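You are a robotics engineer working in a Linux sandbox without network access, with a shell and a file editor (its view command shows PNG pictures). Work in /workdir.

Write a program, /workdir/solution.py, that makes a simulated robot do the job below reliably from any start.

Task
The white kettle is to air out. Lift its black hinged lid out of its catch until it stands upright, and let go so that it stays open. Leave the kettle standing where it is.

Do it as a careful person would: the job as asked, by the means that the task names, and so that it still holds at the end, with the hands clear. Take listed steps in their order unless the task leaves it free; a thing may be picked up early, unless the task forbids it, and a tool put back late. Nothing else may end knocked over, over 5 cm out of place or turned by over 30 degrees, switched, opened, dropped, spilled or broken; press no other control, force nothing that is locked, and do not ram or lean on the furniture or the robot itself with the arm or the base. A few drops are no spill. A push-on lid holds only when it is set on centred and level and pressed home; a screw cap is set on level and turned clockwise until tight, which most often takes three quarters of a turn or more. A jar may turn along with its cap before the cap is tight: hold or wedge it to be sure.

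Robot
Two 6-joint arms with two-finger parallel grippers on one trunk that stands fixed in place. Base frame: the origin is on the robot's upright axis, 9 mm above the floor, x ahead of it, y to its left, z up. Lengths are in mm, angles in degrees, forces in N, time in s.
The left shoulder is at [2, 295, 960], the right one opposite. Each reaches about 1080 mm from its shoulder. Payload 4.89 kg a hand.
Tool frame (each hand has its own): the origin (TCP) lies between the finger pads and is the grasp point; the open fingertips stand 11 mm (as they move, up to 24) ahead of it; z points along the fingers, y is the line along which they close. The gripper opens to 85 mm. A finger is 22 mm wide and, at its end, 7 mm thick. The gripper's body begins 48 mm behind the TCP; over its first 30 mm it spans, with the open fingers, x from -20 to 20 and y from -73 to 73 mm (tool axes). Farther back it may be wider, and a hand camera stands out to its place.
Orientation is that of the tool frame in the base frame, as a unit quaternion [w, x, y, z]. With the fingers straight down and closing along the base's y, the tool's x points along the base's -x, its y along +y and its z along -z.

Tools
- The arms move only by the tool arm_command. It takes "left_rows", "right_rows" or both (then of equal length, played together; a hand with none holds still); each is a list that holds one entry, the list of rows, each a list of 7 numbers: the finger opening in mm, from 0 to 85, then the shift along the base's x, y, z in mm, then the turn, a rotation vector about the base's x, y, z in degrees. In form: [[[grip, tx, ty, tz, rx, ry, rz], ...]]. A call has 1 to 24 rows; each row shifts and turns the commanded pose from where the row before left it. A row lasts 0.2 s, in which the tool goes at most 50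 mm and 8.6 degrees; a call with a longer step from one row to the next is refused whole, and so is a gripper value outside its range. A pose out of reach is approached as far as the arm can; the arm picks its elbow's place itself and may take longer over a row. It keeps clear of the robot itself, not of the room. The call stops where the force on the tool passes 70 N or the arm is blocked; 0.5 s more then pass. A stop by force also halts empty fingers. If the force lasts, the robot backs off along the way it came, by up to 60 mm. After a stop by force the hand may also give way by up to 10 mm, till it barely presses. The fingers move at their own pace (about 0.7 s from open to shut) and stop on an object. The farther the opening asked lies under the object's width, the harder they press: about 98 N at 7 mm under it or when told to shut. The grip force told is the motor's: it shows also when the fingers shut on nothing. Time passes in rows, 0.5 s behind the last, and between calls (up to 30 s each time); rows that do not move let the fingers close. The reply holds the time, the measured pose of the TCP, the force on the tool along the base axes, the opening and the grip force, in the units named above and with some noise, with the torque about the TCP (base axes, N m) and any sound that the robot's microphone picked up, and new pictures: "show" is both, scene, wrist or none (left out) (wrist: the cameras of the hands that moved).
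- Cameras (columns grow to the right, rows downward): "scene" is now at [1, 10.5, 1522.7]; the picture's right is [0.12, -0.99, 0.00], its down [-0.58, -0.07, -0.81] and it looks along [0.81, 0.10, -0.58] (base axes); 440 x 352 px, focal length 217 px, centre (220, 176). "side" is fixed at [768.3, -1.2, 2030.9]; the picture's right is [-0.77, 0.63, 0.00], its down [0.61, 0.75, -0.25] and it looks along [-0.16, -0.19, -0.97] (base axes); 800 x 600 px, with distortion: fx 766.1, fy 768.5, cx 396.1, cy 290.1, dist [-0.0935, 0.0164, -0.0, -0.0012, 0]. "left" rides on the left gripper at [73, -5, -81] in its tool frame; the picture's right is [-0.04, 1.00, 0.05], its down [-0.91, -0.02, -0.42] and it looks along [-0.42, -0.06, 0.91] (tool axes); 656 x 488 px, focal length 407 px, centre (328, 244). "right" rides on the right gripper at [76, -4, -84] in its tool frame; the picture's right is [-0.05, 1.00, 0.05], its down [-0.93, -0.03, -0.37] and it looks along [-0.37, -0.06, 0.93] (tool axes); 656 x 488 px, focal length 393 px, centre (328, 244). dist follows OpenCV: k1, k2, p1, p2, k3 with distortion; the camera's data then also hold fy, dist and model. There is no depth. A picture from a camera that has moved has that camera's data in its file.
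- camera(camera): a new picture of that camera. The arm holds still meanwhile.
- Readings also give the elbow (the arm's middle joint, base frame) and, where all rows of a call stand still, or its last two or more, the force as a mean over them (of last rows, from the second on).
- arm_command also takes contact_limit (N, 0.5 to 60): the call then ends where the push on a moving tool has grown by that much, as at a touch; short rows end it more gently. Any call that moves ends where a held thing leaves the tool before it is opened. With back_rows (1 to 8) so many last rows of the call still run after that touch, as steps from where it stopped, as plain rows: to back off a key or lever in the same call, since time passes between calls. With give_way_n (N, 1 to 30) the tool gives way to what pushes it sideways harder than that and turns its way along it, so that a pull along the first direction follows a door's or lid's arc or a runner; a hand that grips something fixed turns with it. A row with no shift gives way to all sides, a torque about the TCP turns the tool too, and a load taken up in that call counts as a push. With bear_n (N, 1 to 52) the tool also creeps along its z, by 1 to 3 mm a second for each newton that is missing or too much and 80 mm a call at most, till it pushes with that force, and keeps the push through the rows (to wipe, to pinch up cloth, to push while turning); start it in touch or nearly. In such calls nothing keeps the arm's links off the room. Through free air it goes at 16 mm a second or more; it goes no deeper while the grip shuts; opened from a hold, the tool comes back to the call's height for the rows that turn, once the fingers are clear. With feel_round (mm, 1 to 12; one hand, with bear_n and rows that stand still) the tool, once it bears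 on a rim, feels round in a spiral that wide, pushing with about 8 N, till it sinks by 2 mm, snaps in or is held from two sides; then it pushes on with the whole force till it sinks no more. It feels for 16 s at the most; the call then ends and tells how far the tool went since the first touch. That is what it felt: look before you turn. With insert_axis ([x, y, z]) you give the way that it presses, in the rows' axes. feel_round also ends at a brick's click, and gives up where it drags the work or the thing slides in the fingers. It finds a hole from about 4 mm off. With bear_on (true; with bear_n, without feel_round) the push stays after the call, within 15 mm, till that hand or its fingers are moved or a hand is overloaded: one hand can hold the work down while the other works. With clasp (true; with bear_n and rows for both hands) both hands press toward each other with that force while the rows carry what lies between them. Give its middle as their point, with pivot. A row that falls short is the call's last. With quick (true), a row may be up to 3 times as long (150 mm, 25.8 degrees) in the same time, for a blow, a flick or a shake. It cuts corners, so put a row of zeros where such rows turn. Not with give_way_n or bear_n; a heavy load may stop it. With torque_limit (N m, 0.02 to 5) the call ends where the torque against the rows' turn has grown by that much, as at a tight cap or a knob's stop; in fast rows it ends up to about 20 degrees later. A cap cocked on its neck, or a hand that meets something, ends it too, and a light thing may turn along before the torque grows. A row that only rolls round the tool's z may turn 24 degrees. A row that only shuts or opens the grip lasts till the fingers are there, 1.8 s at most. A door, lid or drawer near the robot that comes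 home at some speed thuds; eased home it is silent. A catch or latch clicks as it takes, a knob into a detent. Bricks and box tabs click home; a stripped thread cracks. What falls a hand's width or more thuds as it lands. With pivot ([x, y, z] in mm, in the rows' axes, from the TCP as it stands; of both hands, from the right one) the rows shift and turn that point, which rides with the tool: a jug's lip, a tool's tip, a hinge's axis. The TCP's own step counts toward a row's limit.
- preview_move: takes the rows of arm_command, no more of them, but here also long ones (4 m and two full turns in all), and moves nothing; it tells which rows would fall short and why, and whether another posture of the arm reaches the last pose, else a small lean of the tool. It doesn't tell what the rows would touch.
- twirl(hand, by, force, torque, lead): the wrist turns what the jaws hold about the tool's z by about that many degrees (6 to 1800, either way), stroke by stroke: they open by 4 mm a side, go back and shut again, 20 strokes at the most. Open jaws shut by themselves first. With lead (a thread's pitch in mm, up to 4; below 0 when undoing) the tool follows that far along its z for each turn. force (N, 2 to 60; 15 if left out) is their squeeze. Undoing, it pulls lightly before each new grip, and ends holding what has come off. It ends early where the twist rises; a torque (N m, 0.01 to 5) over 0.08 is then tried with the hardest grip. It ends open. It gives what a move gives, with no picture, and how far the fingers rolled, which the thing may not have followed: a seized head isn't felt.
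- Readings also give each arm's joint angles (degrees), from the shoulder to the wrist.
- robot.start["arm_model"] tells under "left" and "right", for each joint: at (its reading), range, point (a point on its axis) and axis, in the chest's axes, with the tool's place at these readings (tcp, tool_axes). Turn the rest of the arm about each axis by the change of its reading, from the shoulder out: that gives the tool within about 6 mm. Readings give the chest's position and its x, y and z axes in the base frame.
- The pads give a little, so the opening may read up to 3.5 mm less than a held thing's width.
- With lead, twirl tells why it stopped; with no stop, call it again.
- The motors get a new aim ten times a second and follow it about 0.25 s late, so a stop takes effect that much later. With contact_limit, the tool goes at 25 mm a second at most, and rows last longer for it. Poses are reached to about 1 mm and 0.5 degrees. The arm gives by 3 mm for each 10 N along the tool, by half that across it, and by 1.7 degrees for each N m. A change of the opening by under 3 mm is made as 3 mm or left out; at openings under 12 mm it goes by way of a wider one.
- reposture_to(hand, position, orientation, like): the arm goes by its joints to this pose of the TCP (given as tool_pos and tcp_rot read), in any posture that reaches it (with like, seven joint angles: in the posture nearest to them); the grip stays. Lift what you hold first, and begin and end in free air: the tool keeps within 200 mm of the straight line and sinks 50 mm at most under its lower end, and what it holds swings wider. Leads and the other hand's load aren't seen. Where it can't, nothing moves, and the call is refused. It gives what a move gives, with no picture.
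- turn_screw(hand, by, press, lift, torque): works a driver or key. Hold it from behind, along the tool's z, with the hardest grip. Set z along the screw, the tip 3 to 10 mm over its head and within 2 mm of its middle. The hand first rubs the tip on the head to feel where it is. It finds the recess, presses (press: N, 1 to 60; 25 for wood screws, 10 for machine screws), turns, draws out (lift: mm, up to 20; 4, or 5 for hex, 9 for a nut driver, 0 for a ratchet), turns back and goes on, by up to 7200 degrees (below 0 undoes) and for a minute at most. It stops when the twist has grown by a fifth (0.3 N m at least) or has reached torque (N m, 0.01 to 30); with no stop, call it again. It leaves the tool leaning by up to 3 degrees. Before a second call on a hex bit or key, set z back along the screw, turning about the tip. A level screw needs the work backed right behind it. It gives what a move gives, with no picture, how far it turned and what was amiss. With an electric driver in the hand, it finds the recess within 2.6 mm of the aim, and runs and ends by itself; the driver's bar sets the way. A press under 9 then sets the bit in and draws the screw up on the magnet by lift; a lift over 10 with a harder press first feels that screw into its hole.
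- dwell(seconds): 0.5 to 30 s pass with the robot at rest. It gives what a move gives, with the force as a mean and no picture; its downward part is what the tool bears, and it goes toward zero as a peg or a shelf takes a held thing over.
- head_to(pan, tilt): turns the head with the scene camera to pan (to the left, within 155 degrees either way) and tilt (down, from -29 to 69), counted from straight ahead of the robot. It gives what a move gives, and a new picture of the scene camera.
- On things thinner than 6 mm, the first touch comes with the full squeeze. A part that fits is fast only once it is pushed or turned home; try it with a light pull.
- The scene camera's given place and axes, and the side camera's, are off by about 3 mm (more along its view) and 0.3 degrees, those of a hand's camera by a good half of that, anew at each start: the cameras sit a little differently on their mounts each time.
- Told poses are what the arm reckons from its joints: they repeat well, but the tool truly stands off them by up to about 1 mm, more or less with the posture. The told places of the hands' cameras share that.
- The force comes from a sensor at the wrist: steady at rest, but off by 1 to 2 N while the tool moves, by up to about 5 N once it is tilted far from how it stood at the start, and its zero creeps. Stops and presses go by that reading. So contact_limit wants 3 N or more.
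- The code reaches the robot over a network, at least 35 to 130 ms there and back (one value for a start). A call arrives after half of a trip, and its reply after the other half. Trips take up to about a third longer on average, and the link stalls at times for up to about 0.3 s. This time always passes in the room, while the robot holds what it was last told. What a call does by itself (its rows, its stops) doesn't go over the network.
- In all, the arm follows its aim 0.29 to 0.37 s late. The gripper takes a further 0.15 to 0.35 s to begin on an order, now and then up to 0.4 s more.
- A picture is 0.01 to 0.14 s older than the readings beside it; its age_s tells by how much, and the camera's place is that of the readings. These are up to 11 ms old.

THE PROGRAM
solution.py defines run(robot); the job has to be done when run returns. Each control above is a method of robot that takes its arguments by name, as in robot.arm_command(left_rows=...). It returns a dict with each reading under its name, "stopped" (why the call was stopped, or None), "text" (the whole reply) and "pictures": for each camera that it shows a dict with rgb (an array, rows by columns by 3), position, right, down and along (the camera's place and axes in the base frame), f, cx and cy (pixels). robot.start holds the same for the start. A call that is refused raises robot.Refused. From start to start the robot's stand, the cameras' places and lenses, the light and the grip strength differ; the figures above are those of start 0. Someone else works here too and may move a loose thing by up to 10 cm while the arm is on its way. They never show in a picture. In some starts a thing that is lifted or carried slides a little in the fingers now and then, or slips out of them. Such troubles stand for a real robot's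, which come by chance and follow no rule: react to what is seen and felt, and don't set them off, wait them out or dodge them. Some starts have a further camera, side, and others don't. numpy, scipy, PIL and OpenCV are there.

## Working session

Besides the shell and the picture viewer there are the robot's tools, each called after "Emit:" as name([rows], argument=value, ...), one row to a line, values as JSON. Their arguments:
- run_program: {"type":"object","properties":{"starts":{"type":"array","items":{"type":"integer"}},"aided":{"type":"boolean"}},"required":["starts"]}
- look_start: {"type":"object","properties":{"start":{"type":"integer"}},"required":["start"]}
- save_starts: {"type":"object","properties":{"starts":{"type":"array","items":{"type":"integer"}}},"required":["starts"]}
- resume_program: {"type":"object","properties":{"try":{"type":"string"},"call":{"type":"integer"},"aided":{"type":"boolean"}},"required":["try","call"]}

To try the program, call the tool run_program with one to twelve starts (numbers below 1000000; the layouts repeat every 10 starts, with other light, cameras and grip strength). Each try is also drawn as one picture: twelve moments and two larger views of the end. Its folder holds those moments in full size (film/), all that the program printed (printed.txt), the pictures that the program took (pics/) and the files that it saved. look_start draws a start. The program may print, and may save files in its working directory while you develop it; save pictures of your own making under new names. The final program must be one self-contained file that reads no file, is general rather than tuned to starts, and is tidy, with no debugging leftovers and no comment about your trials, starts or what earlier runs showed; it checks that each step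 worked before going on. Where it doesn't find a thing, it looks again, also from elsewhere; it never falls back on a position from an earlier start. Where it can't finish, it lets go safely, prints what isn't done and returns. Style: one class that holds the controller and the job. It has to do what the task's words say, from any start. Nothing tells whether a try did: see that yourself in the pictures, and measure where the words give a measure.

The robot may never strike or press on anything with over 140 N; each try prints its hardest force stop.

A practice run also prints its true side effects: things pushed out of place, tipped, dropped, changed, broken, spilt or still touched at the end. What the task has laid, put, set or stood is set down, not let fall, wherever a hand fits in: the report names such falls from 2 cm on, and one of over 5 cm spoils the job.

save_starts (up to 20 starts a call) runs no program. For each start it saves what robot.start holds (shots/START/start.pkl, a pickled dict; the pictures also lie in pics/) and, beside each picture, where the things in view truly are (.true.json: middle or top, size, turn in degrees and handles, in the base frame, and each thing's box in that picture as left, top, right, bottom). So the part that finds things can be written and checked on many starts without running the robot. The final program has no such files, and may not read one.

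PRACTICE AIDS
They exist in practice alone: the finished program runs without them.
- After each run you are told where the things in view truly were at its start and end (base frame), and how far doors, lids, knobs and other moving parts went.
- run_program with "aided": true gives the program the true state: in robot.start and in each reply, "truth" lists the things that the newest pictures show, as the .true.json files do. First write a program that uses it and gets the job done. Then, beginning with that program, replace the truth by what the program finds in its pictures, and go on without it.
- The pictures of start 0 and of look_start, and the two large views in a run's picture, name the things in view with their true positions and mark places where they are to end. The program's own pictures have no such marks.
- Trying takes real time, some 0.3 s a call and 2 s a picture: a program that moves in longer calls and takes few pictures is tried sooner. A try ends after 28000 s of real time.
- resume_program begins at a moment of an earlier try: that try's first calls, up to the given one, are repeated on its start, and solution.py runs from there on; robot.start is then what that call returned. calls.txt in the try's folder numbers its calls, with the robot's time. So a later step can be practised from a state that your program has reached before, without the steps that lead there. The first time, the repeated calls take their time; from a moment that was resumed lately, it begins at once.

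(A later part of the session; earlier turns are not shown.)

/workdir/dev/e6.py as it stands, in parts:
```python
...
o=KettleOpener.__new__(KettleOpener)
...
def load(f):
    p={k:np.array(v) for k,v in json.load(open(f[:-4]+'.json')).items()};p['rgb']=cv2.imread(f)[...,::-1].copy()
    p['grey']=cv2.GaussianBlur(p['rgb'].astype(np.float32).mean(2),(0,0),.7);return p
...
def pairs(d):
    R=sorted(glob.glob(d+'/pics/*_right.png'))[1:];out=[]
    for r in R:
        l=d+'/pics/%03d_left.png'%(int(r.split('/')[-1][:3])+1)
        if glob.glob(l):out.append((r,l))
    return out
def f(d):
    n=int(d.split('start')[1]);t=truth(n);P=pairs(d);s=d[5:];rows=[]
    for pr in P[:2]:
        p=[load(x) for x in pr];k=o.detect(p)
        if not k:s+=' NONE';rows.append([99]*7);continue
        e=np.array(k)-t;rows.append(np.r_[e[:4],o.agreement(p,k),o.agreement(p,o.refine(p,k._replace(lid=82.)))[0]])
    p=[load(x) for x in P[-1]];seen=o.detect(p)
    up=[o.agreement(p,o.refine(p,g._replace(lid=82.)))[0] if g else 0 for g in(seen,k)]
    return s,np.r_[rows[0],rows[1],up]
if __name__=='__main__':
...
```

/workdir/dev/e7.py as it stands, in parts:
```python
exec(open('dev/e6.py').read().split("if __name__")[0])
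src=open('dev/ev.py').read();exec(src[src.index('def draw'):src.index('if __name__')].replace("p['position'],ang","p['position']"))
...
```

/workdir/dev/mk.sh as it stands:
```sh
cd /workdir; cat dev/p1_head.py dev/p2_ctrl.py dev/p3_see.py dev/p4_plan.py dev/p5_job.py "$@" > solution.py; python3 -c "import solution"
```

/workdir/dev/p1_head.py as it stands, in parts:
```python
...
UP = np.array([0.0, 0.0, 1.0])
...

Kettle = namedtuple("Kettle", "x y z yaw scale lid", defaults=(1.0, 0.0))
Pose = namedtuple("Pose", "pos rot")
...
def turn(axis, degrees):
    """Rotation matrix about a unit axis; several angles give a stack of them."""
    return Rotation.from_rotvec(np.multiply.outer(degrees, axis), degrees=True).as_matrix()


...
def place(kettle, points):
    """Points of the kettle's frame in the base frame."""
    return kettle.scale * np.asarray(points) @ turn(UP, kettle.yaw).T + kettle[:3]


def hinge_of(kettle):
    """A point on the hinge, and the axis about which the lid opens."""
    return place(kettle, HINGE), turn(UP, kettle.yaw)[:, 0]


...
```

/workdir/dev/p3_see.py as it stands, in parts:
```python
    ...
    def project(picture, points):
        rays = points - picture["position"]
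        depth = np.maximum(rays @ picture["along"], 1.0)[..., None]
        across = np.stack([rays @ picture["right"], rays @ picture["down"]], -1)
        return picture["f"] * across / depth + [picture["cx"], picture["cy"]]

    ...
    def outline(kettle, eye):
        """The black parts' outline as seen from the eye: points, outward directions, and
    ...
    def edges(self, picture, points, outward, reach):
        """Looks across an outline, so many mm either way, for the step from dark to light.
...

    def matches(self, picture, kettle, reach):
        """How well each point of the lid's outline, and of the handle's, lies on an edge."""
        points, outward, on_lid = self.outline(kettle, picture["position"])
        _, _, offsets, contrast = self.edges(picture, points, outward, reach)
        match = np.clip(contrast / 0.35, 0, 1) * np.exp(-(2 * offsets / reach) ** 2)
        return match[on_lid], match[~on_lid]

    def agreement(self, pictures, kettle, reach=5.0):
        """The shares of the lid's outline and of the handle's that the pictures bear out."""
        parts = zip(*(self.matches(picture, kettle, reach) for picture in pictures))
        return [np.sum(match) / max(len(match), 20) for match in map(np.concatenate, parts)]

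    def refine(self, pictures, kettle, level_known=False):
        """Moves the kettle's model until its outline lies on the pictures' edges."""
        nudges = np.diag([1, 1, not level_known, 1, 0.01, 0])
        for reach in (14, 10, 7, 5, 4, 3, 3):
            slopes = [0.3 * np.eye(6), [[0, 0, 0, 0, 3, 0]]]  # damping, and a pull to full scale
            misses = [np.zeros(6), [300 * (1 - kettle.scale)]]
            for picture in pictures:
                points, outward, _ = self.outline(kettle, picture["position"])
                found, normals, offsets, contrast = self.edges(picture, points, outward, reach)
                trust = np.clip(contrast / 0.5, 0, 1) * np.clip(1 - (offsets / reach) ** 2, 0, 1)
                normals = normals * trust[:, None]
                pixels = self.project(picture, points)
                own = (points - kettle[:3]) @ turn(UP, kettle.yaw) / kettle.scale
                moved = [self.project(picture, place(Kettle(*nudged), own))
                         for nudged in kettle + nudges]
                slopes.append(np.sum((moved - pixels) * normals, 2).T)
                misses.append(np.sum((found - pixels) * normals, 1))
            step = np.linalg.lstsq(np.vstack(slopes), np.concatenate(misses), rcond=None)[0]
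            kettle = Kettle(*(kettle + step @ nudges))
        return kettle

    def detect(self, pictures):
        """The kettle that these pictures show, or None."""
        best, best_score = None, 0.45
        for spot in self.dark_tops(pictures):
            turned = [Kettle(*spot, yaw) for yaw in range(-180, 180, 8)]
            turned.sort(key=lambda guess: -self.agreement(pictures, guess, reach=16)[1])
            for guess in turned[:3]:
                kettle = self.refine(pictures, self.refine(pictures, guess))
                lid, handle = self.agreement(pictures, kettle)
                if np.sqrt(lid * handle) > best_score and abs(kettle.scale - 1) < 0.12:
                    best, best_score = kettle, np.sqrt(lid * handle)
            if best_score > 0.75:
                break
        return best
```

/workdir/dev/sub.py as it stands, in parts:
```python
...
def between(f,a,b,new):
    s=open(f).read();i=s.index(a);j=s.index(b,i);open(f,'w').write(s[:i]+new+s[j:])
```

View /workdir/dev/m.png

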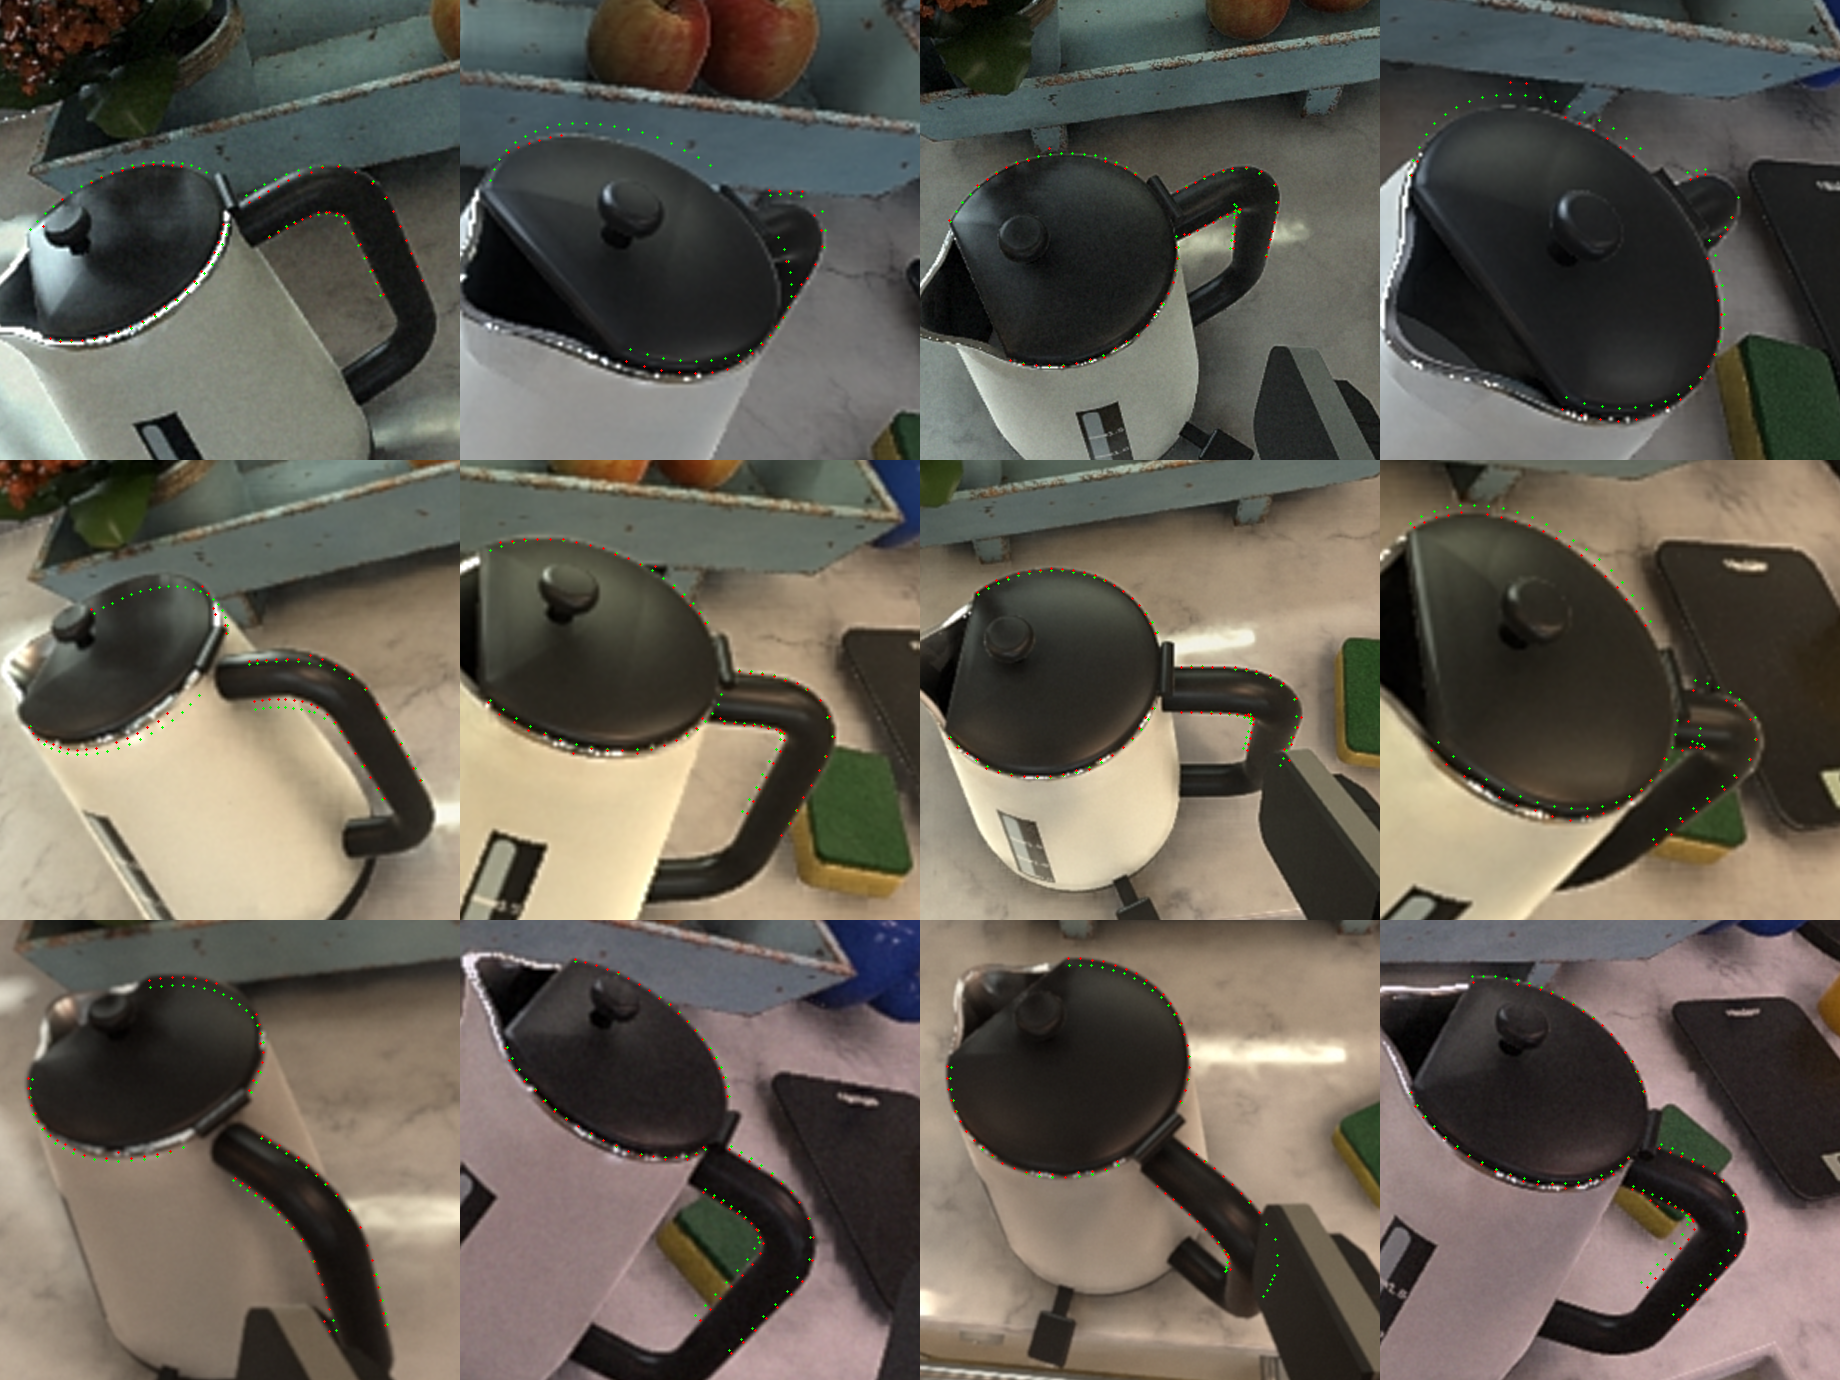

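```bash
cd /workdir; python3 - <<'E'
import sys;sys.path.insert(0,'dev');from sub import *
sub('dev/p1_head.py',('Kettle = namedtuple("Kettle", "x y z yaw scale lid", defaults=(1.0, 0.0))','Kettle = namedtuple("Kettle", "x y z yaw scale lid offset", defaults=(1.0, 0.0, 0.0))'),
('def hinge_of(kettle):','''def seen_from(kettle, eye):
    """The cameras sit a little off: the kettle looks higher from one side than from the other."""
    return kettle._replace(z=kettle.z + kettle.offset * np.sign(eye[1] - kettle.y))


def hinge_of(kettle):'''))
f='dev/p3_see.py'
between(f,'    def matches(','    def agreement(','''    def matches(self, picture, kettle, reach):
        """How well each point of the lid's outline, and of the handle's, lies on an edge."""
        eye = picture["position"]
        points, outward, on_lid = self.outline(seen_from(kettle, eye), eye)
        _, _, offsets, contrast = self.edges(picture, points, outward, reach)
        match = np.clip(contrast / 0.35, 0, 1) * np.exp(-(2 * offsets / reach) ** 2)
        return match[on_lid], match[~on_lid]

''')
between(f,'    def refine(','    def detect(','''    def refine(self, pictures, kettle, level_known=False):
        """Moves the kettle's model until its outline lies on the pictures' edges."""
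        nudges = np.diag(Kettle(1, 1, not level_known, 1, 0.01, 0, len(pictures) > 1))
        damping, restraint = 0.3 * np.eye(7), np.diag(Kettle(0, 0, 0, 0, scale=3, offset=1.5))
        for reach in (14, 10, 7, 5, 4, 3, 3):
            slopes = [damping, restraint]
            misses = [np.zeros(7), -restraint @ kettle._replace(scale=100 * (kettle.scale - 1))]
            for picture in pictures:
                eye = picture["position"]
                seen = seen_from(kettle, eye)
                points, outward, _ = self.outline(seen, eye)
                found, normals, offsets, contrast = self.edges(picture, points, outward, reach)
                trust = np.clip(contrast / 0.5, 0, 1) * np.clip(1 - (offsets / reach) ** 2, 0, 1)
                normals = normals * trust[:, None]
                pixels = self.project(picture, points)
                own = (points - seen[:3]) @ turn(UP, seen.yaw) / seen.scale
                moved = [self.project(picture, place(seen_from(Kettle(*nudged), eye), own))
                         for nudged in kettle + nudges]
                slopes.append(np.sum((moved - pixels) * normals, 2).T)
                misses.append(np.sum((found - pixels) * normals, 1))
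            step = np.linalg.lstsq(np.vstack(slopes), np.concatenate(misses), rcond=None)[0]
            kettle = Kettle(*(kettle + step @ nudges))
        return kettle

''')
sub('dev/e6.py',("        if glob.glob(l):out","        if not glob.glob(l):l=d+'/pics/%03d_left.png'%(int(r.split('/')[-1][:3])+2)\n        if glob.glob(l):out"),
("    return s,np.r_[rows[0],rows[1],up]","""    p=[load(P[1][0])];q=o.refine(p,k._replace(z=t.z),level_known=True)
    return s,np.r_[rows[0],rows[1],up,k.offset,(np.array(q)-t)[:2],o.agreement(p,q)]"""))
E
sh dev/mk.sh;  time OMP_NUM_THREADS=1 python3 dev/e6.py
```

```text
011_start1    -1.8  -0.0   1.9   0.8 0.82 0.86 0.16  -2.1   1.6   3.4   0.4 0.85 0.87 0.21 0.69 0.68 -0.30 -0.46 1.75 0.92 0.85
015_start13   -3.1  -1.5   3.3   0.5 0.72 0.91 0.22  -1.8  -0.8   2.6   0.4 0.85 0.92 0.16 0.73 0.73 0.43 -0.98 -0.99 0.89 0.95
011_start20   -1.9  -3.0   0.5   0.2 0.82 0.89 0.19  -0.4  -0.3   1.2  -0.0 0.90 0.63 0.25 0.67 0.67 -3.87 0.50 -0.09 0.97 0.65
011_start25   -2.7   1.7   2.2   0.8 0.89 0.86 0.17  -0.9   2.7   1.1   0.4 0.94 0.64 0.17 0.71 0.70 -0.26 -0.41 2.86 0.95 0.76
011_start26    3.3   0.1  -0.3  -0.6 0.80 0.58 0.24   1.0  -0.1  -0.9   0.3 0.76 0.65 0.30 0.69 0.69 -2.20 0.69 -0.62 0.89 0.68
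011_start28   -0.3   1.3   0.4   0.4 0.75 0.72 0.25  -0.7   2.5  -0.2   0.3 0.93 0.77 0.16 0.80 0.80 0.58 -1.11 2.29 0.92 0.75
012_start0     2.8   0.6  -0.7   0.7 0.82 0.93 0.17   1.7   0.4   0.4   0.4 0.82 0.83 0.25 0.62 0.62 -0.55 1.52 0.02 0.94 0.87
012_start17   -0.9  -3.1   1.1   0.4 0.85 0.91 0.24  -1.0  -0.7   2.5   0.2 0.90 0.80 0.21 0.74 0.74 -2.75 0.45 -0.47 0.95 0.95
013_start8    -1.0   0.5   1.6   1.0 0.79 0.78 0.27  -1.5   2.2   2.4   0.5 0.93 0.78 0.16 0.80 0.80 -1.08 -0.24 2.24 0.92 0.75
013_start7     0.3   1.0  -0.3   0.5 0.86 0.95 0.21  -0.5  -0.4  -0.6   0.5 0.83 0.95 0.23 0.69 0.69 -1.78 -1.01 -0.82 0.94 0.95
015_start4     0.9  -1.5   0.8   0.7 0.80 0.93 0.25   0.8  -1.0   0.1   1.0 0.77 0.91 0.13 0.72 0.73 -2.35 1.27 -0.86 0.90 0.95
016_start30   -2.1   3.7   3.0   0.6 0.85 0.91 0.14  -0.0   3.5   2.1   0.4 0.85 0.79 0.24 0.71 0.71 -0.94 1.30 3.81 0.96 0.89
016_start31   -0.1   2.8   0.3   1.0 0.75 0.74 0.11  -0.2   3.1   0.4   0.3 0.83 0.78 0.23 0.68 0.75 -0.43 -0.29 2.58 0.91 0.83
016_start32   -2.2   2.2   3.1   0.5 0.74 0.74 0.13  -2.2   2.5   5.2   0.1 0.84 0.85 0.13 0.77 0.77 -2.62 0.78 2.76 0.94 0.88
016_start33   -1.9   2.3   1.4   0.5 0.70 0.94 0.29  -0.8   1.7   0.4   0.2 0.88 0.86 0.22 0.80 0.79 -1.70 -0.49 1.70 0.90 0.90
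016_start34   -5.1  -1.0   3.8   0.7 0.85 0.92 0.34  -2.7   1.0   2.7   0.3 0.80 0.88 0.09 0.73 0.73 -0.60 -1.65 0.98 0.87 0.93
016_start35   -6.4  -0.5   6.3   0.6 0.86 0.84 0.13  -4.0   2.2   5.8   0.4 0.91 0.71 0.17 0.66 0.66 -0.66 -0.96 2.94 0.93 0.94
016_start36   -0.1   1.4   2.1  -0.3 0.87 0.75 0.23  -0.7   1.3   0.9   0.4 0.82 0.76 0.28 0.72 0.72 0.79 -0.66 1.38 0.93 0.73
016_start37    0.0  -2.1   2.6   0.6 0.85 0.92 0.23   0.1  -0.1   3.9   0.3 0.89 0.66 0.24 0.76 0.76 -2.72 2.46 0.47 0.95 0.72
016_start38   -3.6  -0.0   1.1   0.3 0.72 0.75 0.21  -3.6   2.4   3.1   0.5 0.75 0.85 0.17 0.74 0.74 -3.41 -1.65 2.52 0.74 0.83
016_start39    1.8   1.5   0.4   1.6 0.72 0.84 0.27   2.4   2.2  -0.4   0.8 0.92 0.79 0.15 0.72 0.72 -3.43 2.22 2.00 0.95 0.84
016_start43   -3.5   0.5   2.5   0.9 0.73 0.95 0.25  -3.2   1.7   3.5   0.8 0.87 0.91 0.15 0.71 0.70 -1.30 -1.86 1.60 0.88 0.94
016_start47    1.3   1.4   2.5   0.6 0.78 0.91 0.23   0.4   3.3   3.1   0.3 0.88 0.86 0.22 0.77 0.78 -3.47 2.05 3.60 0.93 0.95
[-1.14  0.37  1.73  0.56  0.8   0.85  0.21 -0.87  1.34  1.85  0.4   0.86  0.8   0.2   0.72  0.73 -1.5   0.06  1.38  0.92  0.85]
[2.33 1.75 1.57 0.42 0.06 0.09 0.05 1.59 1.39 1.82 0.22 0.05 0.09 0.05 0.04 0.04 1.37 1.26 1.48 0.05 0.09]
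[-6.41 -3.08 -0.72 -0.61  0.7   0.58  0.11 -4.   -0.99 -0.94 -0.    0.75  0.63  0.09  0.62  0.62 -3.87 -1.86 -0.99  0.74  0.65]
[3.28 3.68 6.32 1.57 0.89 0.95 0.34 2.38 3.53 5.83 1.   0.94 0.95 0.3  0.8  0.8  0.79 2.46 3.81 0.97 0.95]
real	0m45.089s
user	1m21.244s
sys	0m4.634s
```

```bash
cd /workdir && sh dev/mk.sh && wc solution.py && cat solution.py
```

```text
  669  3915 33334 solution.py
"""Air out the kettle: one hand holds it down by its spout, the other swings the lid up by its knob.

The kettle's frame has its origin in the middle of the shut lid, level with the hinge. Its x runs
along the hinge, its y toward the spout and its z up. Lengths are in mm, angles in degrees.
"""
import itertools
from collections import namedtuple
from contextlib import contextmanager

import cv2
import numpy as np
from scipy.ndimage import map_coordinates
from scipy.spatial.distance import cdist
from scipy.spatial.transform import Rotation

HANDS = ("right", "left")
SIDE = {"right": -1, "left": 1}
UP = np.array([0.0, 0.0, 1.0])

# The kettle's shape, in its own frame.
LID_RADIUS = 58.5
LID_ROUNDING = 3.5
HANDLE_RADIUS = 11.5
LID_FRONT = 43.5
LID_AJAR, LID_FREE, LID_TRAVEL = 6.0, 24.0, 82.0
HINGE = np.array([0.0, -60.0, 0.0])
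KNOB = np.array([0.0, 14.5, 23.0])
KNOB_WIDTH = 23.5
SPOUT = np.array([0.0, 72.0, -3.0])
HANDLE = np.array([(0, -68, -20), (0, -78, -19), (0, -88, -19), (0, -98, -21), (0, -107, -25),
                   (0, -116, -37), (0, -119, -55), (0, -120, -75), (0, -121, -95),
                   (0, -121, -115)], float)

# The hand, in its tool frame.
FINGERTIP = 24.0
FINGER_HALF_WIDTH = 11.0
FINGER_BACK = 11.0
KNOB_INSET = 8.0
OPEN_WIDE, OPEN_AT_KNOB, SHUT = 85.0, 40.0, 0.0

# Forces in N, moments about the hinge in N m.
HOLD_FORCE, HOLD_FORCE_MAX, PULL_MAX = 22.0, 56.0, 55.0
FREE_MOMENT, STOP_MOMENT = 0.7, 0.5

# Standpoints of a hand's camera: (azimuth to its own side, pitch, distance) from what it looks at.
WIDE, HIGH, FLAT, STEEP = (35, 40, 520), (35, 50, 500), (50, 42, 400), (15, 60, 320)
AHEAD = np.array([900.0, 0.0, 1080.0])
SEARCH = [(AHEAD, WIDE), (AHEAD, HIGH), (AHEAD + [-30, 200, 0], WIDE), (AHEAD - [30, 200, 0], WIDE)]
ATTEMPTS = 5

Kettle = namedtuple("Kettle", "x y z yaw scale lid offset", defaults=(1.0, 0.0, 0.0))
Pose = namedtuple("Pose", "pos rot")
Grasp = namedtuple("Grasp", "hand pose worth")


def unit(v):
    return v / np.linalg.norm(v, axis=-1, keepdims=True)


def turn(axis, degrees):
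    """Rotation matrix about a unit axis; several angles give a stack of them."""
    return Rotation.from_rotvec(np.multiply.outer(degrees, axis), degrees=True).as_matrix()


def aim(azimuth, pitch, roll=0.0):
    """Axes whose z heads for the azimuth, pitched down; x is uppermost at a roll of 0."""
    return Rotation.from_euler("ZYZ", [azimuth, 90 + pitch, 180 + roll], degrees=True).as_matrix()


def place(kettle, points):
    """Points of the kettle's frame in the base frame."""
    return kettle.scale * np.asarray(points) @ turn(UP, kettle.yaw).T + kettle[:3]


def seen_from(kettle, eye):
    """The cameras sit a little off: the kettle looks higher from one side than from the other."""
    return kettle._replace(z=kettle.z + kettle.offset * np.sign(eye[1] - kettle.y))


def hinge_of(kettle):
    """A point on the hinge, and the axis about which the lid opens."""
    return place(kettle, HINGE), turn(UP, kettle.yaw)[:, 0]


def swung(kettle, pose, degrees):
    """The pose (or stack of poses) carried along by the lid as it opens."""
    point, axis = hinge_of(kettle)
    rot = turn(axis, degrees)
    return Pose(point + (pose.pos - point) @ rot.T, rot @ pose.rot)


def backed(pose, back, up):
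    """The pose drawn back along the fingers and raised."""
    return Pose(pose.pos - back * pose.rot[..., 2] + up * UP, pose.rot)


class KettleOpener:
    """Finds the kettle, plans both hands, opens the lid and checks that it stands."""

    def __init__(self, robot):
        self.robot = robot
        self.state = robot.start
        self.opening = {hand: OPEN_WIDE for hand in HANDS}
        self.arms = {hand: self.read_arm(hand) for hand in HANDS}
        self.tares = {hand: np.zeros(6) for hand in HANDS}

    # ---- Kinematics ----

    def read_arm(self, hand):
        """The arm's joints in the base frame and its camera in the tool frame."""
        model = self.state["arm_model"][hand]
        chest, axes = np.array(self.state["chest position"]), np.array(self.state["chest axes"])
        used = np.linalg.norm(model["axis"], axis=1) > 0.5
        tool, picture = self.pose(hand), self.state["pictures"][hand]
        lens = np.column_stack([-picture["down"], picture["right"], picture["along"]])
        return {
            "used": used,
            "at": np.array(model["at"])[used],
            "range": np.array(model["range"])[used],
            "points": chest + np.array(model["point"])[used] @ axes,
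            "axes": unit(np.array(model["axis"])[used] @ axes),
            "tool": Pose(chest + model["tcp"] @ axes, (model["tool_axes"] @ axes).T),
            "camera": Pose((picture["position"] - tool.pos) @ tool.rot, tool.rot.T @ lens),
        }

    def forward(self, hand, joints):
        """Tool poses, joint points and joint axes for rows of joint angles."""
        arm = self.arms[hand]
        rot, shift = np.tile(np.eye(3), (len(joints), 1, 1)), np.zeros((len(joints), 3))
        points, axes = [], []
        for point, axis, angles in zip(arm["points"], arm["axes"], (joints - arm["at"]).T):
            points.append(rot @ point + shift)
            axes.append(rot @ axis)
            rot = rot @ turn(axis, angles)
            shift = points[-1] - rot @ point
        tool = Pose(rot @ arm["tool"].pos + shift, rot @ arm["tool"].rot)
        return tool, np.stack(points, 1), np.stack(axes, 1)

    def inverse(self, hand, goals, seed=None):
        """Joint angles for a stack of poses, and by how many degrees they are within reach."""
        arm = self.arms[hand]
        joints = np.tile(arm["at"], (len(goals.pos), 1)) if seed is None else seed.copy()
        low, high = arm["range"].T.copy()
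        low[2], low[4], high[4] = 12, 18, 162  # short of a straight elbow or wrist
        for _ in range(30):
            tool, points, axes = self.forward(hand, joints)
            x, y, z = np.moveaxis(tool.rot, 2, 0)
            roll = np.arctan2(np.sum(y * goals.rot[..., 0], 1), np.sum(x * goals.rot[..., 0], 1))
            error = np.hstack([(goals.pos - tool.pos) / 300,
                               np.cross(z, goals.rot[..., 2]) + roll[:, None] * z])
            slopes = np.concatenate([np.cross(axes, tool.pos[:, None] - points) / 300, axes], 2)
            normal = slopes @ slopes.transpose(0, 2, 1) + 2e-3 * np.eye(6)
            step = np.degrees(np.linalg.solve(normal, slopes @ error[..., None])[..., 0])
            joints += step / np.maximum(1, np.abs(step[:, :5]).max(1, keepdims=True) / 20)
            joints[:, :5] = np.clip(joints, low, high)[:, :5]
        if seed is None:
            joints[:, 5] = (joints[:, 5] + 180) % 360 - 180
        spare = (np.minimum(joints - low, high - joints) * [1, 1, 1, 1, 1, 2]).min(1)
        reached = np.linalg.norm(error, axis=1) < 3e-3
        return np.clip(joints, low, high), np.where(reached, spare, -1.0)

    # ---- Readings and moves ----

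    def pose(self, hand):
        w, x, y, z = self.state[hand + "_tcp_rot"]
        return Pose(np.array(self.state[hand + "_tool_pos"]),
                    Rotation.from_quat([x, y, z, w]).as_matrix())

    def load(self, hand):
        """Force and torque on the hand, less those of when it was last tared in free air."""
        force = self.state.get(hand + "_mean force", self.state[hand + "_force"])
        return np.r_[force, self.state[hand + "_wrist_torque"]] - self.tares[hand]

    def tare(self, hand):
        loads = []
        for _ in range(3):
            self.send(hand, [np.zeros(6)] * 2)
            loads.append(self.load(hand))
        self.tares[hand] += np.mean(loads, 0)

    def send(self, hand, steps, **options):
        """Plays steps (shift and turn). Tells whether they ran to their end."""
        rows = [[self.opening[hand], *map(float, step)] for step in steps]
        for first in range(0, len(rows), 24):
            self.state = self.robot.arm_command(
                **{hand + "_rows": [rows[first:first + 24]]}, **options)
            if self.state["stopped"]:
                return False
        return True

    def follow(self, hand, poses, pace=35.0, rest=0, **options):
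        """Makes the motion that leads through the poses, at so many mm a row."""
        steps = []
        for start, end in zip(poses, poses[1:]):
            shift = end.pos - start.pos
            spin = Rotation.from_matrix(end.rot @ start.rot.T).as_rotvec(degrees=True)
            count = int(max(np.linalg.norm(shift) / pace, np.linalg.norm(spin) / 8.0)) + 1
            steps += [np.r_[shift, spin] / count] * count
        return self.send(hand, steps + [np.zeros(6)] * rest, **options)

    def shift(self, hand, by, **options):
        here = self.pose(hand)
        return self.follow(hand, [here, Pose(here.pos + by, here.rot)], **options)

    def approach(self, hand, goal, trouble):
        """Goes straight and slowly to the goal, ready to stop at a touch."""
        self.require(self.follow(hand, [self.pose(hand), goal], pace=5, contact_limit=6), trouble)

    def grip(self, hand, opening):
        self.opening[hand] = opening
        self.send(hand, [np.zeros(6)])

    def travel(self, hand, goal):
        """Goes through free air, evenly in every joint, so that the arm keeps its posture."""
        end, _ = self.inverse(hand, Pose(goal.pos[None], goal.rot[None]))
        start = np.array(self.state[hand + "_joint angles"])[self.arms[hand]["used"]]
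        count = int(np.abs(end[0] - start).max() / 12) + 2
        path, _, _ = self.forward(hand, np.linspace(start, end[0], count)[1:])
        poses = [self.pose(hand)] + [Pose(*pair) for pair in zip(*path)]
        self.require(self.follow(hand, poses), f"the {hand} arm was stopped on its way")

    @staticmethod
    def require(condition, trouble):
        if not condition:
            raise RuntimeError(trouble)

    def viewing_pose(self, hand, target, standpoint):
        """The tool pose that points the camera at the target, as upright as the wrist allows."""
        azimuth, pitch, distance = standpoint
        camera = self.arms[hand]["camera"]
        lenses = np.array([aim(-SIDE[hand] * azimuth, pitch - lower, -SIDE[hand] * roll)
                           for lower in (0, 6, 12, 18) for roll in range(0, 91, 15)])
        rot = lenses @ camera.rot.T
        pos = target - distance * lenses[..., 2] - rot @ camera.pos
        joints, spare = self.inverse(hand, Pose(pos, rot))
        best = np.argmax(np.minimum(spare, 15) * (joints[:, 5] < 0))
        self.require(spare[best] > 0, f"the {hand} camera can't be brought to bear")
        return Pose(pos[best], rot[best])

    # ---- Seeing ----

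    def take(self, camera):
        """A new picture, with its brightness as "grey"."""
        picture = self.robot.camera(camera=camera)["pictures"][camera]
        grey = np.asarray(picture["rgb"], np.float32).mean(2)
        return {**picture, "grey": cv2.GaussianBlur(grey, (0, 0), 0.7)}

    @staticmethod
    def project(picture, points):
        rays = points - picture["position"]
        depth = np.maximum(rays @ picture["along"], 1.0)[..., None]
        across = np.stack([rays @ picture["right"], rays @ picture["down"]], -1)
        return picture["f"] * across / depth + [picture["cx"], picture["cy"]]

    @staticmethod
    def brightness(picture, pixels):
        """Brightness at these pixels; NaN outside the picture."""
        return map_coordinates(picture["grey"], [pixels[..., 1], pixels[..., 0]],
                               order=1, cval=np.nan)

    def shade(self, picture, points):
        """Log brightness where these points appear, so that differences ignore the lighting."""
        return np.log(10 + self.brightness(picture, self.project(picture, points)))

    def dark_tops(self, pictures, count=8):
        """The places within reach that look most like a black disc on a white body."""
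        spots = np.mgrid[550:1150:12.0, -480:481:12.0, 980:1230:12.0].reshape(3, -1).T
        ring = turn(UP, np.arange(0, 360, 36))[..., 0]
        scores = np.zeros(len(spots))
        for picture in pictures:
            facing = unit((picture["position"] - spots) * [1, 1, 0])
            wall = np.stack([spots + 64 * facing @ turn(UP, angle).T - drop * UP
                             for angle in (-45, 0, 45) for drop in (25, 55)], 1)
            light = self.shade(picture, np.hstack([wall, spots[:, None] + 74 * ring]))
            dark = self.shade(picture, spots[:, None] + np.vstack([46 * ring, 20 * ring[::2]]))
            score = np.clip(light[:, :, None] - dark[:, None], -1, 0.6).mean((1, 2))
            spots, scores = spots[score > 0.1], (scores + score)[score > 0.1]
        found = []
        while len(spots) and len(found) < count:
            found.append(spots[np.argmax(scores)])
            kept = np.linalg.norm(spots - found[-1], axis=1) > 35
            spots, scores = spots[kept], scores[kept]
        return found

    @staticmethod
    def outline(kettle, eye):
        """The black parts' outline as seen from the eye: points, outward directions, and
        which of them are the lid's (the others are the handle's)."""
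        eye = (eye - kettle[:3]) @ turn(UP, kettle.yaw) / kettle.scale
        spokes = turn(UP, np.arange(-69, 250, 6))[..., 0]
        rim = (LID_RADIUS - LID_ROUNDING) * spokes
        front = rim[:, 1] > LID_FRONT - LID_ROUNDING
        rim[front, 1], spokes[front] = LID_FRONT - LID_ROUNDING, (0, 1, 0)
        shown = ~front | (kettle.lid > 0)  # shut, the front edge lies over the dark spout
        lift = turn([1, 0, 0], kettle.lid)
        rim, spokes = HINGE + (rim[shown] - HINGE) @ lift.T, spokes[shown] @ lift.T
        off_lid = unit(np.cross(np.cross(lift[:, 2], spokes), eye - rim))
        off_lid *= np.sign(np.sum(off_lid * spokes, 1, keepdims=True))
        tube = np.vstack([np.linspace(a, b, 2, endpoint=False) for a, b in zip(HANDLE, HANDLE[1:])])
        off_tube = unit(np.cross(np.gradient(tube, axis=0), eye - tube))
        outward = np.vstack([off_lid, off_tube, -off_tube])
        on_lid = np.arange(len(outward)) < len(rim)
        radii = np.where(on_lid, LID_ROUNDING, HANDLE_RADIUS)
        points = np.vstack([rim, tube, tube]) + radii[:, None] * outward
        beside = points + 3 * outward
        sight = beside + np.multiply.outer(np.arange(0, 250, 5), unit(eye - beside))
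        in_body = np.linalg.norm(sight[..., :2], axis=2) < 63 - sight[..., 2] / 10
        seen = on_lid | ~np.any(in_body & (sight[..., 2] < 6), 0)
        return place(kettle, points[seen]), outward[seen] @ turn(UP, kettle.yaw).T, on_lid[seen]

    def edges(self, picture, points, outward, reach):
        """Looks across an outline, so many mm either way, for the step from dark to light.

        Gives the steps' pixels, the outline's normals in the picture, how many mm outside the
        outline the steps lie, and their contrast."""
        pixels = self.project(picture, points)
< truncated lines 319-373 >
...res, guess))
                lid, handle = self.agreement(pictures, kettle)
                if np.sqrt(lid * handle) > best_score and abs(kettle.scale - 1) < 0.12:
                    best, best_score = kettle, np.sqrt(lid * handle)
            if best_score > 0.75:
                break
        return best

    # ---- Planning ----

    @staticmethod
    def hand_balls(opening):
        """Balls (x, y, z, radius) that fill the hand and its camera, in the tool frame."""
        joint = opening / 2 + 7.5
        outer = [(joint, -21), (joint + 9, -24), *np.linspace((joint + 17, -27), (58, -70), 5)]
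        quarter = [(5, opening / 2 + 6, z, 7) for z in (-10, 0, 10, 18)]
        quarter += [(8, y, z, 7.5) for y, z in outer]
        quarter += [(13, y, z, 7) for y, z in np.linspace((joint, -21), (13, -70), 6)]
        fingers = [np.multiply(quarter, (x, y, 1, 1)) for x in (1, -1) for y in (1, -1)]
        body = [(0, 0, z, 40) for z in range(-105, -290, -25)] + [(80, -5, -94, 34)]
        return np.vstack(fingers + [body])

    @staticmethod
    def kettle_balls(kettle):
        """Balls that fill the kettle's body, rim and handle, in the base frame."""
        rim = turn(UP, np.arange(0, 360, 15)) @ [52, 0, -12]
        handle = np.vstack([HANDLE, (0, -126, -18)])
        centres = np.vstack([[(0, 0, -70), (0, 0, -105), (0, 0, -140)], rim, handle])
        radii = [66, 70, 75] + [9] * len(rim) + [17] * len(handle)
        return np.column_stack([place(kettle, centres), radii])

    @staticmethod
    def carried(balls, pos, rot):
        return np.column_stack([balls[:, :3] @ rot.T + pos, balls[:, 3]])

    @staticmethod
    def gap(some, others):
        return (cdist(some[:, :3], others[:, :3]) - some[:, 3:] - others[:, 3]).min()

    def knob_grasps(self, hand, kettle, travel):
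        """The grasps on the knob with which the hand can follow the lid so many degrees."""
        choices = list(itertools.product(range(-60, 61, 5), (12, 20, 30, 40), (0, 180)))
        rot = np.array([aim(*choice) for choice in choices])
        inset = [KNOB_INSET - FINGER_HALF_WIDTH, 0, FINGERTIP - KNOB_INSET]
        pos = place(kettle, KNOB) - [aim(*choice[:2]) @ inset for choice in choices]
        joints, margins = None, np.inf
        for angle in np.linspace(0, travel + 4, 4):
            end = swung(kettle, Pose(pos, rot), angle)
            joints, spare = self.inverse(hand, end, joints)
            margins = np.minimum(margins, spare)
        balls, body = self.hand_balls(OPEN_AT_KNOB), self.kettle_balls(kettle)
        grasps = []
        for i in np.flatnonzero(margins > 0):
            _, pitch, roll = choices[i]
            room = self.gap(self.carried(balls, end.pos[i], end.rot[i]), body)
            skew = abs(rot[i, :, 1] @ hinge_of(kettle)[1])
            worth = min(margins[i], room - 5, 20) / 2.5 - 2 * skew - abs(pitch - 33) / 12 - roll / 60
            if room > 5:
                grasps.append(Grasp(hand, Pose(pos[i], rot[i]), worth))
        return grasps

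    def spout_holds(self, hand, kettle):
        """The holds that lay the back of the shut fingers on the spout."""
        spout_way = turn(UP, kettle.yaw)[:, 1]
        rot = np.array([aim(azimuth, 10, -90 * SIDE[hand]) for azimuth in range(-80, 81, 5)])
        pos = place(kettle, SPOUT) + FINGER_BACK * UP - (FINGERTIP - 7) * rot[..., 2]
        _, spare = self.inverse(hand, backed(Pose(pos, rot), 0, 20))
        from_outside = rot[..., 2] @ spout_way < 0.1
        return [Grasp(hand, Pose(pos[i], rot[i]), min(spare[i], 15) / 3)
                for i in np.flatnonzero(from_outside & (spare > 0))]

    def plan(self, kettle, travel):
        """The grasp on the knob and the hold on the spout that leave the most room, if any."""
        open_hand, shut_hand = self.hand_balls(OPEN_AT_KNOB), self.hand_balls(SHUT)
        best, best_worth = None, -np.inf
        for hand, other in itertools.permutations(HANDS):
            holders = self.spout_holds(other, kettle)
            for lifter in self.knob_grasps(hand, kettle, travel):
                balls = self.carried(open_hand, *lifter.pose)
                for holder in holders:
                    if SIDE[hand] * (holder.pose.rot[1, 2] - lifter.pose.rot[1, 2]) < 0:
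                        continue  # the arms would cross
                    room = self.gap(balls, self.carried(shut_hand, *holder.pose))
                    worth = min(room, 14) + lifter.worth + holder.worth
                    if room > 5 and worth > best_worth:
                        best, best_worth = (lifter, holder), worth
        return best

    # ---- Finding the kettle ----

    def view(self, target, standpoints):
        """Pictures of the target from each hand's standpoint.

        So that the hands never meet, each first withdraws to its own side, and the one that
        then has less far to go inward goes first.
        """
        goals = {hand: self.viewing_pose(hand, target, standpoints[hand]) for hand in HANDS}
        for hand in sorted(HANDS, key=lambda hand: SIDE[hand] * self.pose(hand).pos[1]):
            self.travel(hand, self.viewing_pose(hand, AHEAD, WIDE))
        for hand in sorted(HANDS, key=lambda hand: -SIDE[hand] * goals[hand].pos[1]):
            self.opening[hand] = OPEN_WIDE
            self.travel(hand, goals[hand])
        return [self.take(hand) for hand in HANDS]

    def inspect(self, expected):
        """The kettle, open or shut, as seen from close to where it is expected; or None."""
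        by_handle, by_spout = HANDS if np.cos(np.radians(expected.yaw)) > 0 else HANDS[::-1]
        pictures = self.view(expected[:3], {by_spout: FLAT, by_handle: STEEP})
        seen = self.detect(pictures)
        for guess in filter(None, (seen, expected)):
            opened = self.refine(pictures, guess._replace(lid=LID_TRAVEL))
            if self.agreement(pictures, opened)[0] > 0.45:
                return opened
        return seen

    def find(self, expected=None):
        """Looks where the kettle is expected, and failing that, along the worktop."""
        kettle = expected and self.inspect(expected)
        for target, standpoint in SEARCH:
            if not kettle:
                glimpse = self.detect(self.view(target, dict.fromkeys(HANDS, standpoint)))
                kettle = glimpse and self.inspect(glimpse)
        self.require(kettle, "the kettle wasn't found")
        return kettle

    def confirm(self, kettle, pictures):
        """Makes sure that the kettle is still in its place, and measures that place anew."""
        seen = self.refine(pictures, kettle, level_known=True)
        lid, handle = self.agreement(pictures, seen)
        moved = np.linalg.norm(place(seen, SPOUT) - place(kettle, SPOUT))
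        self.require(lid > 0.4 and handle > 0.3 and moved < 10, "the kettle isn't where it was")
        return seen

    # ---- Holding the kettle down ----

    def bear_down(self, hand, newtons):
        """Brings the hand's push on the spout to so many newtons, straight down."""
        for _ in range(4):
            excess = self.load(hand)[:3] - newtons * UP
            if abs(excess[2]) < 4:
                return
            step = np.clip(excess * [0.1, 0.1, 0.5], -8, 8)
            self.require(self.shift(hand, step, pace=4, rest=2), "the hold was stopped")
        self.require(self.load(hand)[2] > newtons / 2, "the spout doesn't bear the hand")

    @contextmanager
    def holding_down(self, kettle, holder, camera):
        """Keeps a hand on the spout. Gives the kettle at the height that the hand has felt."""
        hand, hold, _ = holder
        try:
            self.opening[hand] = SHUT
            self.travel(hand, backed(hold, 50, 80))
            self.confirm(kettle, [self.take(camera)])
            self.approach(hand, backed(hold, 0, 15), "the way to the spout is barred")
            self.tare(hand)
            self.shift(hand, -28 * UP, pace=2, contact_limit=5)
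            felt = self.pose(hand).pos[2] - hold.pos[2]
            self.require(self.state["stopped"] and abs(felt) < 11, "the spout wasn't felt")
            self.bear_down(hand, HOLD_FORCE)
            yield self.confirm(kettle._replace(z=kettle.z + felt), [self.take(camera)])
        finally:
            here = self.pose(hand)
            self.follow(hand, [here, backed(here, 0, 35), backed(here, 60, 80)], pace=10)

    # ---- Working the lid ----

    def has_knob(self, hand):
        return abs(self.state[hand + "_grip_width"] - KNOB_WIDTH) < 6

    def moment(self, hand, kettle):
        """The moment about the hinge with which the hand works to open the lid."""
        point, axis = hinge_of(kettle)
        force, torque = np.split(self.load(hand), 2)
        return -axis @ (np.cross(self.pose(hand).pos - point, force) / 1000 + torque)

    @contextmanager
    def holding_knob(self, lifter):
        """Keeps the knob gripped, and afterwards leaves it square to the lid."""
        hand, grasp, _ = lifter
        try:
            self.opening[hand] = OPEN_AT_KNOB
            self.travel(hand, backed(grasp, 110, 70))
            self.approach(hand, backed(grasp, 10, 28), "the way to the knob is barred")
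            self.tare(hand)
            self.approach(hand, grasp, "the fingers don't pass the knob")
            self.grip(hand, SHUT)
            self.require(self.has_knob(hand), "the fingers missed the knob")
            yield
        finally:
            self.grip(hand, OPEN_AT_KNOB)
            here = self.pose(hand)
            off = Pose(here.pos + 15 * here.rot @ grasp.rot.T @ UP, here.rot)
            self.follow(hand, [here, backed(off, 15, 0), backed(off, 120, 40)], pace=15)

    def lead(self, hand, poses):
        """Leads the knob through the poses."""
        went = self.follow(hand, poses, rest=2)
        self.require(self.has_knob(hand), "the knob slipped out of the fingers")
        self.require(went, f"the lift was cut short ({self.state['stopped']})")

    def swing(self, kettle, lifter, start, end):
        """Leads the knob along the lid's arc, giving way to any force across that arc."""
        angles = np.linspace(start, end, 2 + int(abs(end - start) / 4))
        first, *others = [swung(kettle, lifter.pose, angle) for angle in angles]
        along, force = unit(others[0].pos - first.pos), self.load(lifter.hand)[:3]
        give = np.clip(0.25 * (force - (force @ along) * along), -3, 3)
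        self.lead(lifter.hand, [first] + [Pose(pos + give, rot) for pos, rot in others])

    def unlatch(self, kettle, lifter, holder):
        """Pulls ever harder, bearing down to match, till the catch yields. Gives the lid's angle.

        The arm is springy, so its aim runs ahead of the lid: mainly upward, not to drag the kettle.
        """
        hand, grasp, _ = lifter
        level, aimed, peak = self.pose(hand).pos[2], grasp, 0.0
        for angle in range(3, 46, 3):
            pull = max(-self.load(hand)[2], 0)
            self.bear_down(holder.hand, min(HOLD_FORCE + 1.1 * pull, HOLD_FORCE_MAX))
            on_arc = swung(kettle, grasp, angle)
            lagging = swung(kettle, grasp, min(angle, 2 + angle / 3))
            ahead = Pose(lagging.pos + (on_arc.pos - lagging.pos) * [1 / 3, 1 / 3, 1], lagging.rot)
            self.lead(hand, [aimed, ahead])
            moment, risen = self.moment(hand, kettle), self.pose(hand).pos[2] - level
            aimed, peak = ahead, max(peak, moment)
            if risen > 7 and moment < max(FREE_MOMENT, peak / 2):
                self.lead(hand, [aimed, on_arc])
                self.bear_down(holder.hand, HOLD_FORCE)
                return angle
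            if risen > 12 or -self.load(hand)[2] > PULL_MAX:
                break
        self.follow(hand, [aimed, grasp], pace=4)
        raise RuntimeError("the catch didn't yield")

    def stand_up(self, kettle, lifter, start, limit):
        """Swings the freed lid up until its stop is felt, and takes the load off it."""
        near_stop, step = LID_TRAVEL - 10, 1.5
        stages = np.linspace(start, near_stop, 5)
        for angle, next_angle in zip(stages, stages[1:]):
            self.swing(kettle, lifter, angle, next_angle)
        free = min(self.moment(lifter.hand, kettle), FREE_MOMENT)
        for angle in np.arange(near_stop, limit, step):
            self.swing(kettle, lifter, angle, angle + step)
            if self.moment(lifter.hand, kettle) > free + STOP_MOMENT:
                break
        self.swing(kettle, lifter, angle + step, angle)

    # ---- The job ----

    def open_lid(self, kettle):
        """Frees the lid with both hands, and stands it up in the same grasp if that reaches."""
        in_one_go = self.plan(kettle, LID_TRAVEL)
        plan = in_one_go or self.plan(kettle, LID_FREE)
        self.require(plan, "the hands can't reach the knob and the spout together")
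        lifter, holder = plan
        with self.holding_down(kettle, holder, camera=lifter.hand) as held:
            correction = place(held, KNOB) - place(kettle, KNOB)
            lifter = lifter._replace(pose=Pose(lifter.pose.pos + correction, lifter.pose.rot))
            with self.holding_knob(lifter):
                angle = self.unlatch(held, lifter, holder)
                if in_one_go:
                    self.stand_up(held, lifter, angle, limit=LID_TRAVEL + 14)
                    return
                self.swing(held, lifter, angle, LID_AJAR)
        self.open_freed_lid(held)

    def open_freed_lid(self, kettle):
        """Stands up, with one hand, a lid that lies loose on top of its catch."""
        kettle = self.confirm(kettle, self.view(kettle[:3], dict.fromkeys(HANDS, HIGH)))
        grasps = [grasp for hand in HANDS for grasp in self.knob_grasps(hand, kettle, LID_TRAVEL)]
        self.require(grasps, "neither hand can follow the lid's swing")
        lifter = max(grasps, key=lambda grasp: grasp.worth)
        with self.holding_knob(lifter):
            self.swing(kettle, lifter, 0, LID_AJAR)
            if self.moment(lifter.hand, kettle) > FREE_MOMENT:
                self.swing(kettle, lifter, LID_AJAR, 0)
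                raise RuntimeError("the lid is back in its catch")
            self.stand_up(kettle, lifter, LID_AJAR, limit=LID_TRAVEL)

    def run(self):
        troubles = (RuntimeError, self.robot.Refused)
        try:
            kettle = self.find()
            for _ in range(ATTEMPTS):
                if kettle.lid > 0:
                    break
                try:
                    self.open_lid(kettle)
                except troubles as trouble:
                    print(f"Let go, because {trouble}.")
                kettle = self.find(kettle)
            self.require(kettle.lid > 0, f"it is still down after {ATTEMPTS} attempts")
        except troubles as trouble:
            print(f"Not done: the lid isn't seen standing open; {trouble}.")
        else:
            print("Done: the lid stands open and the hands are clear.")


def run(robot):
    KettleOpener(robot).run()
```

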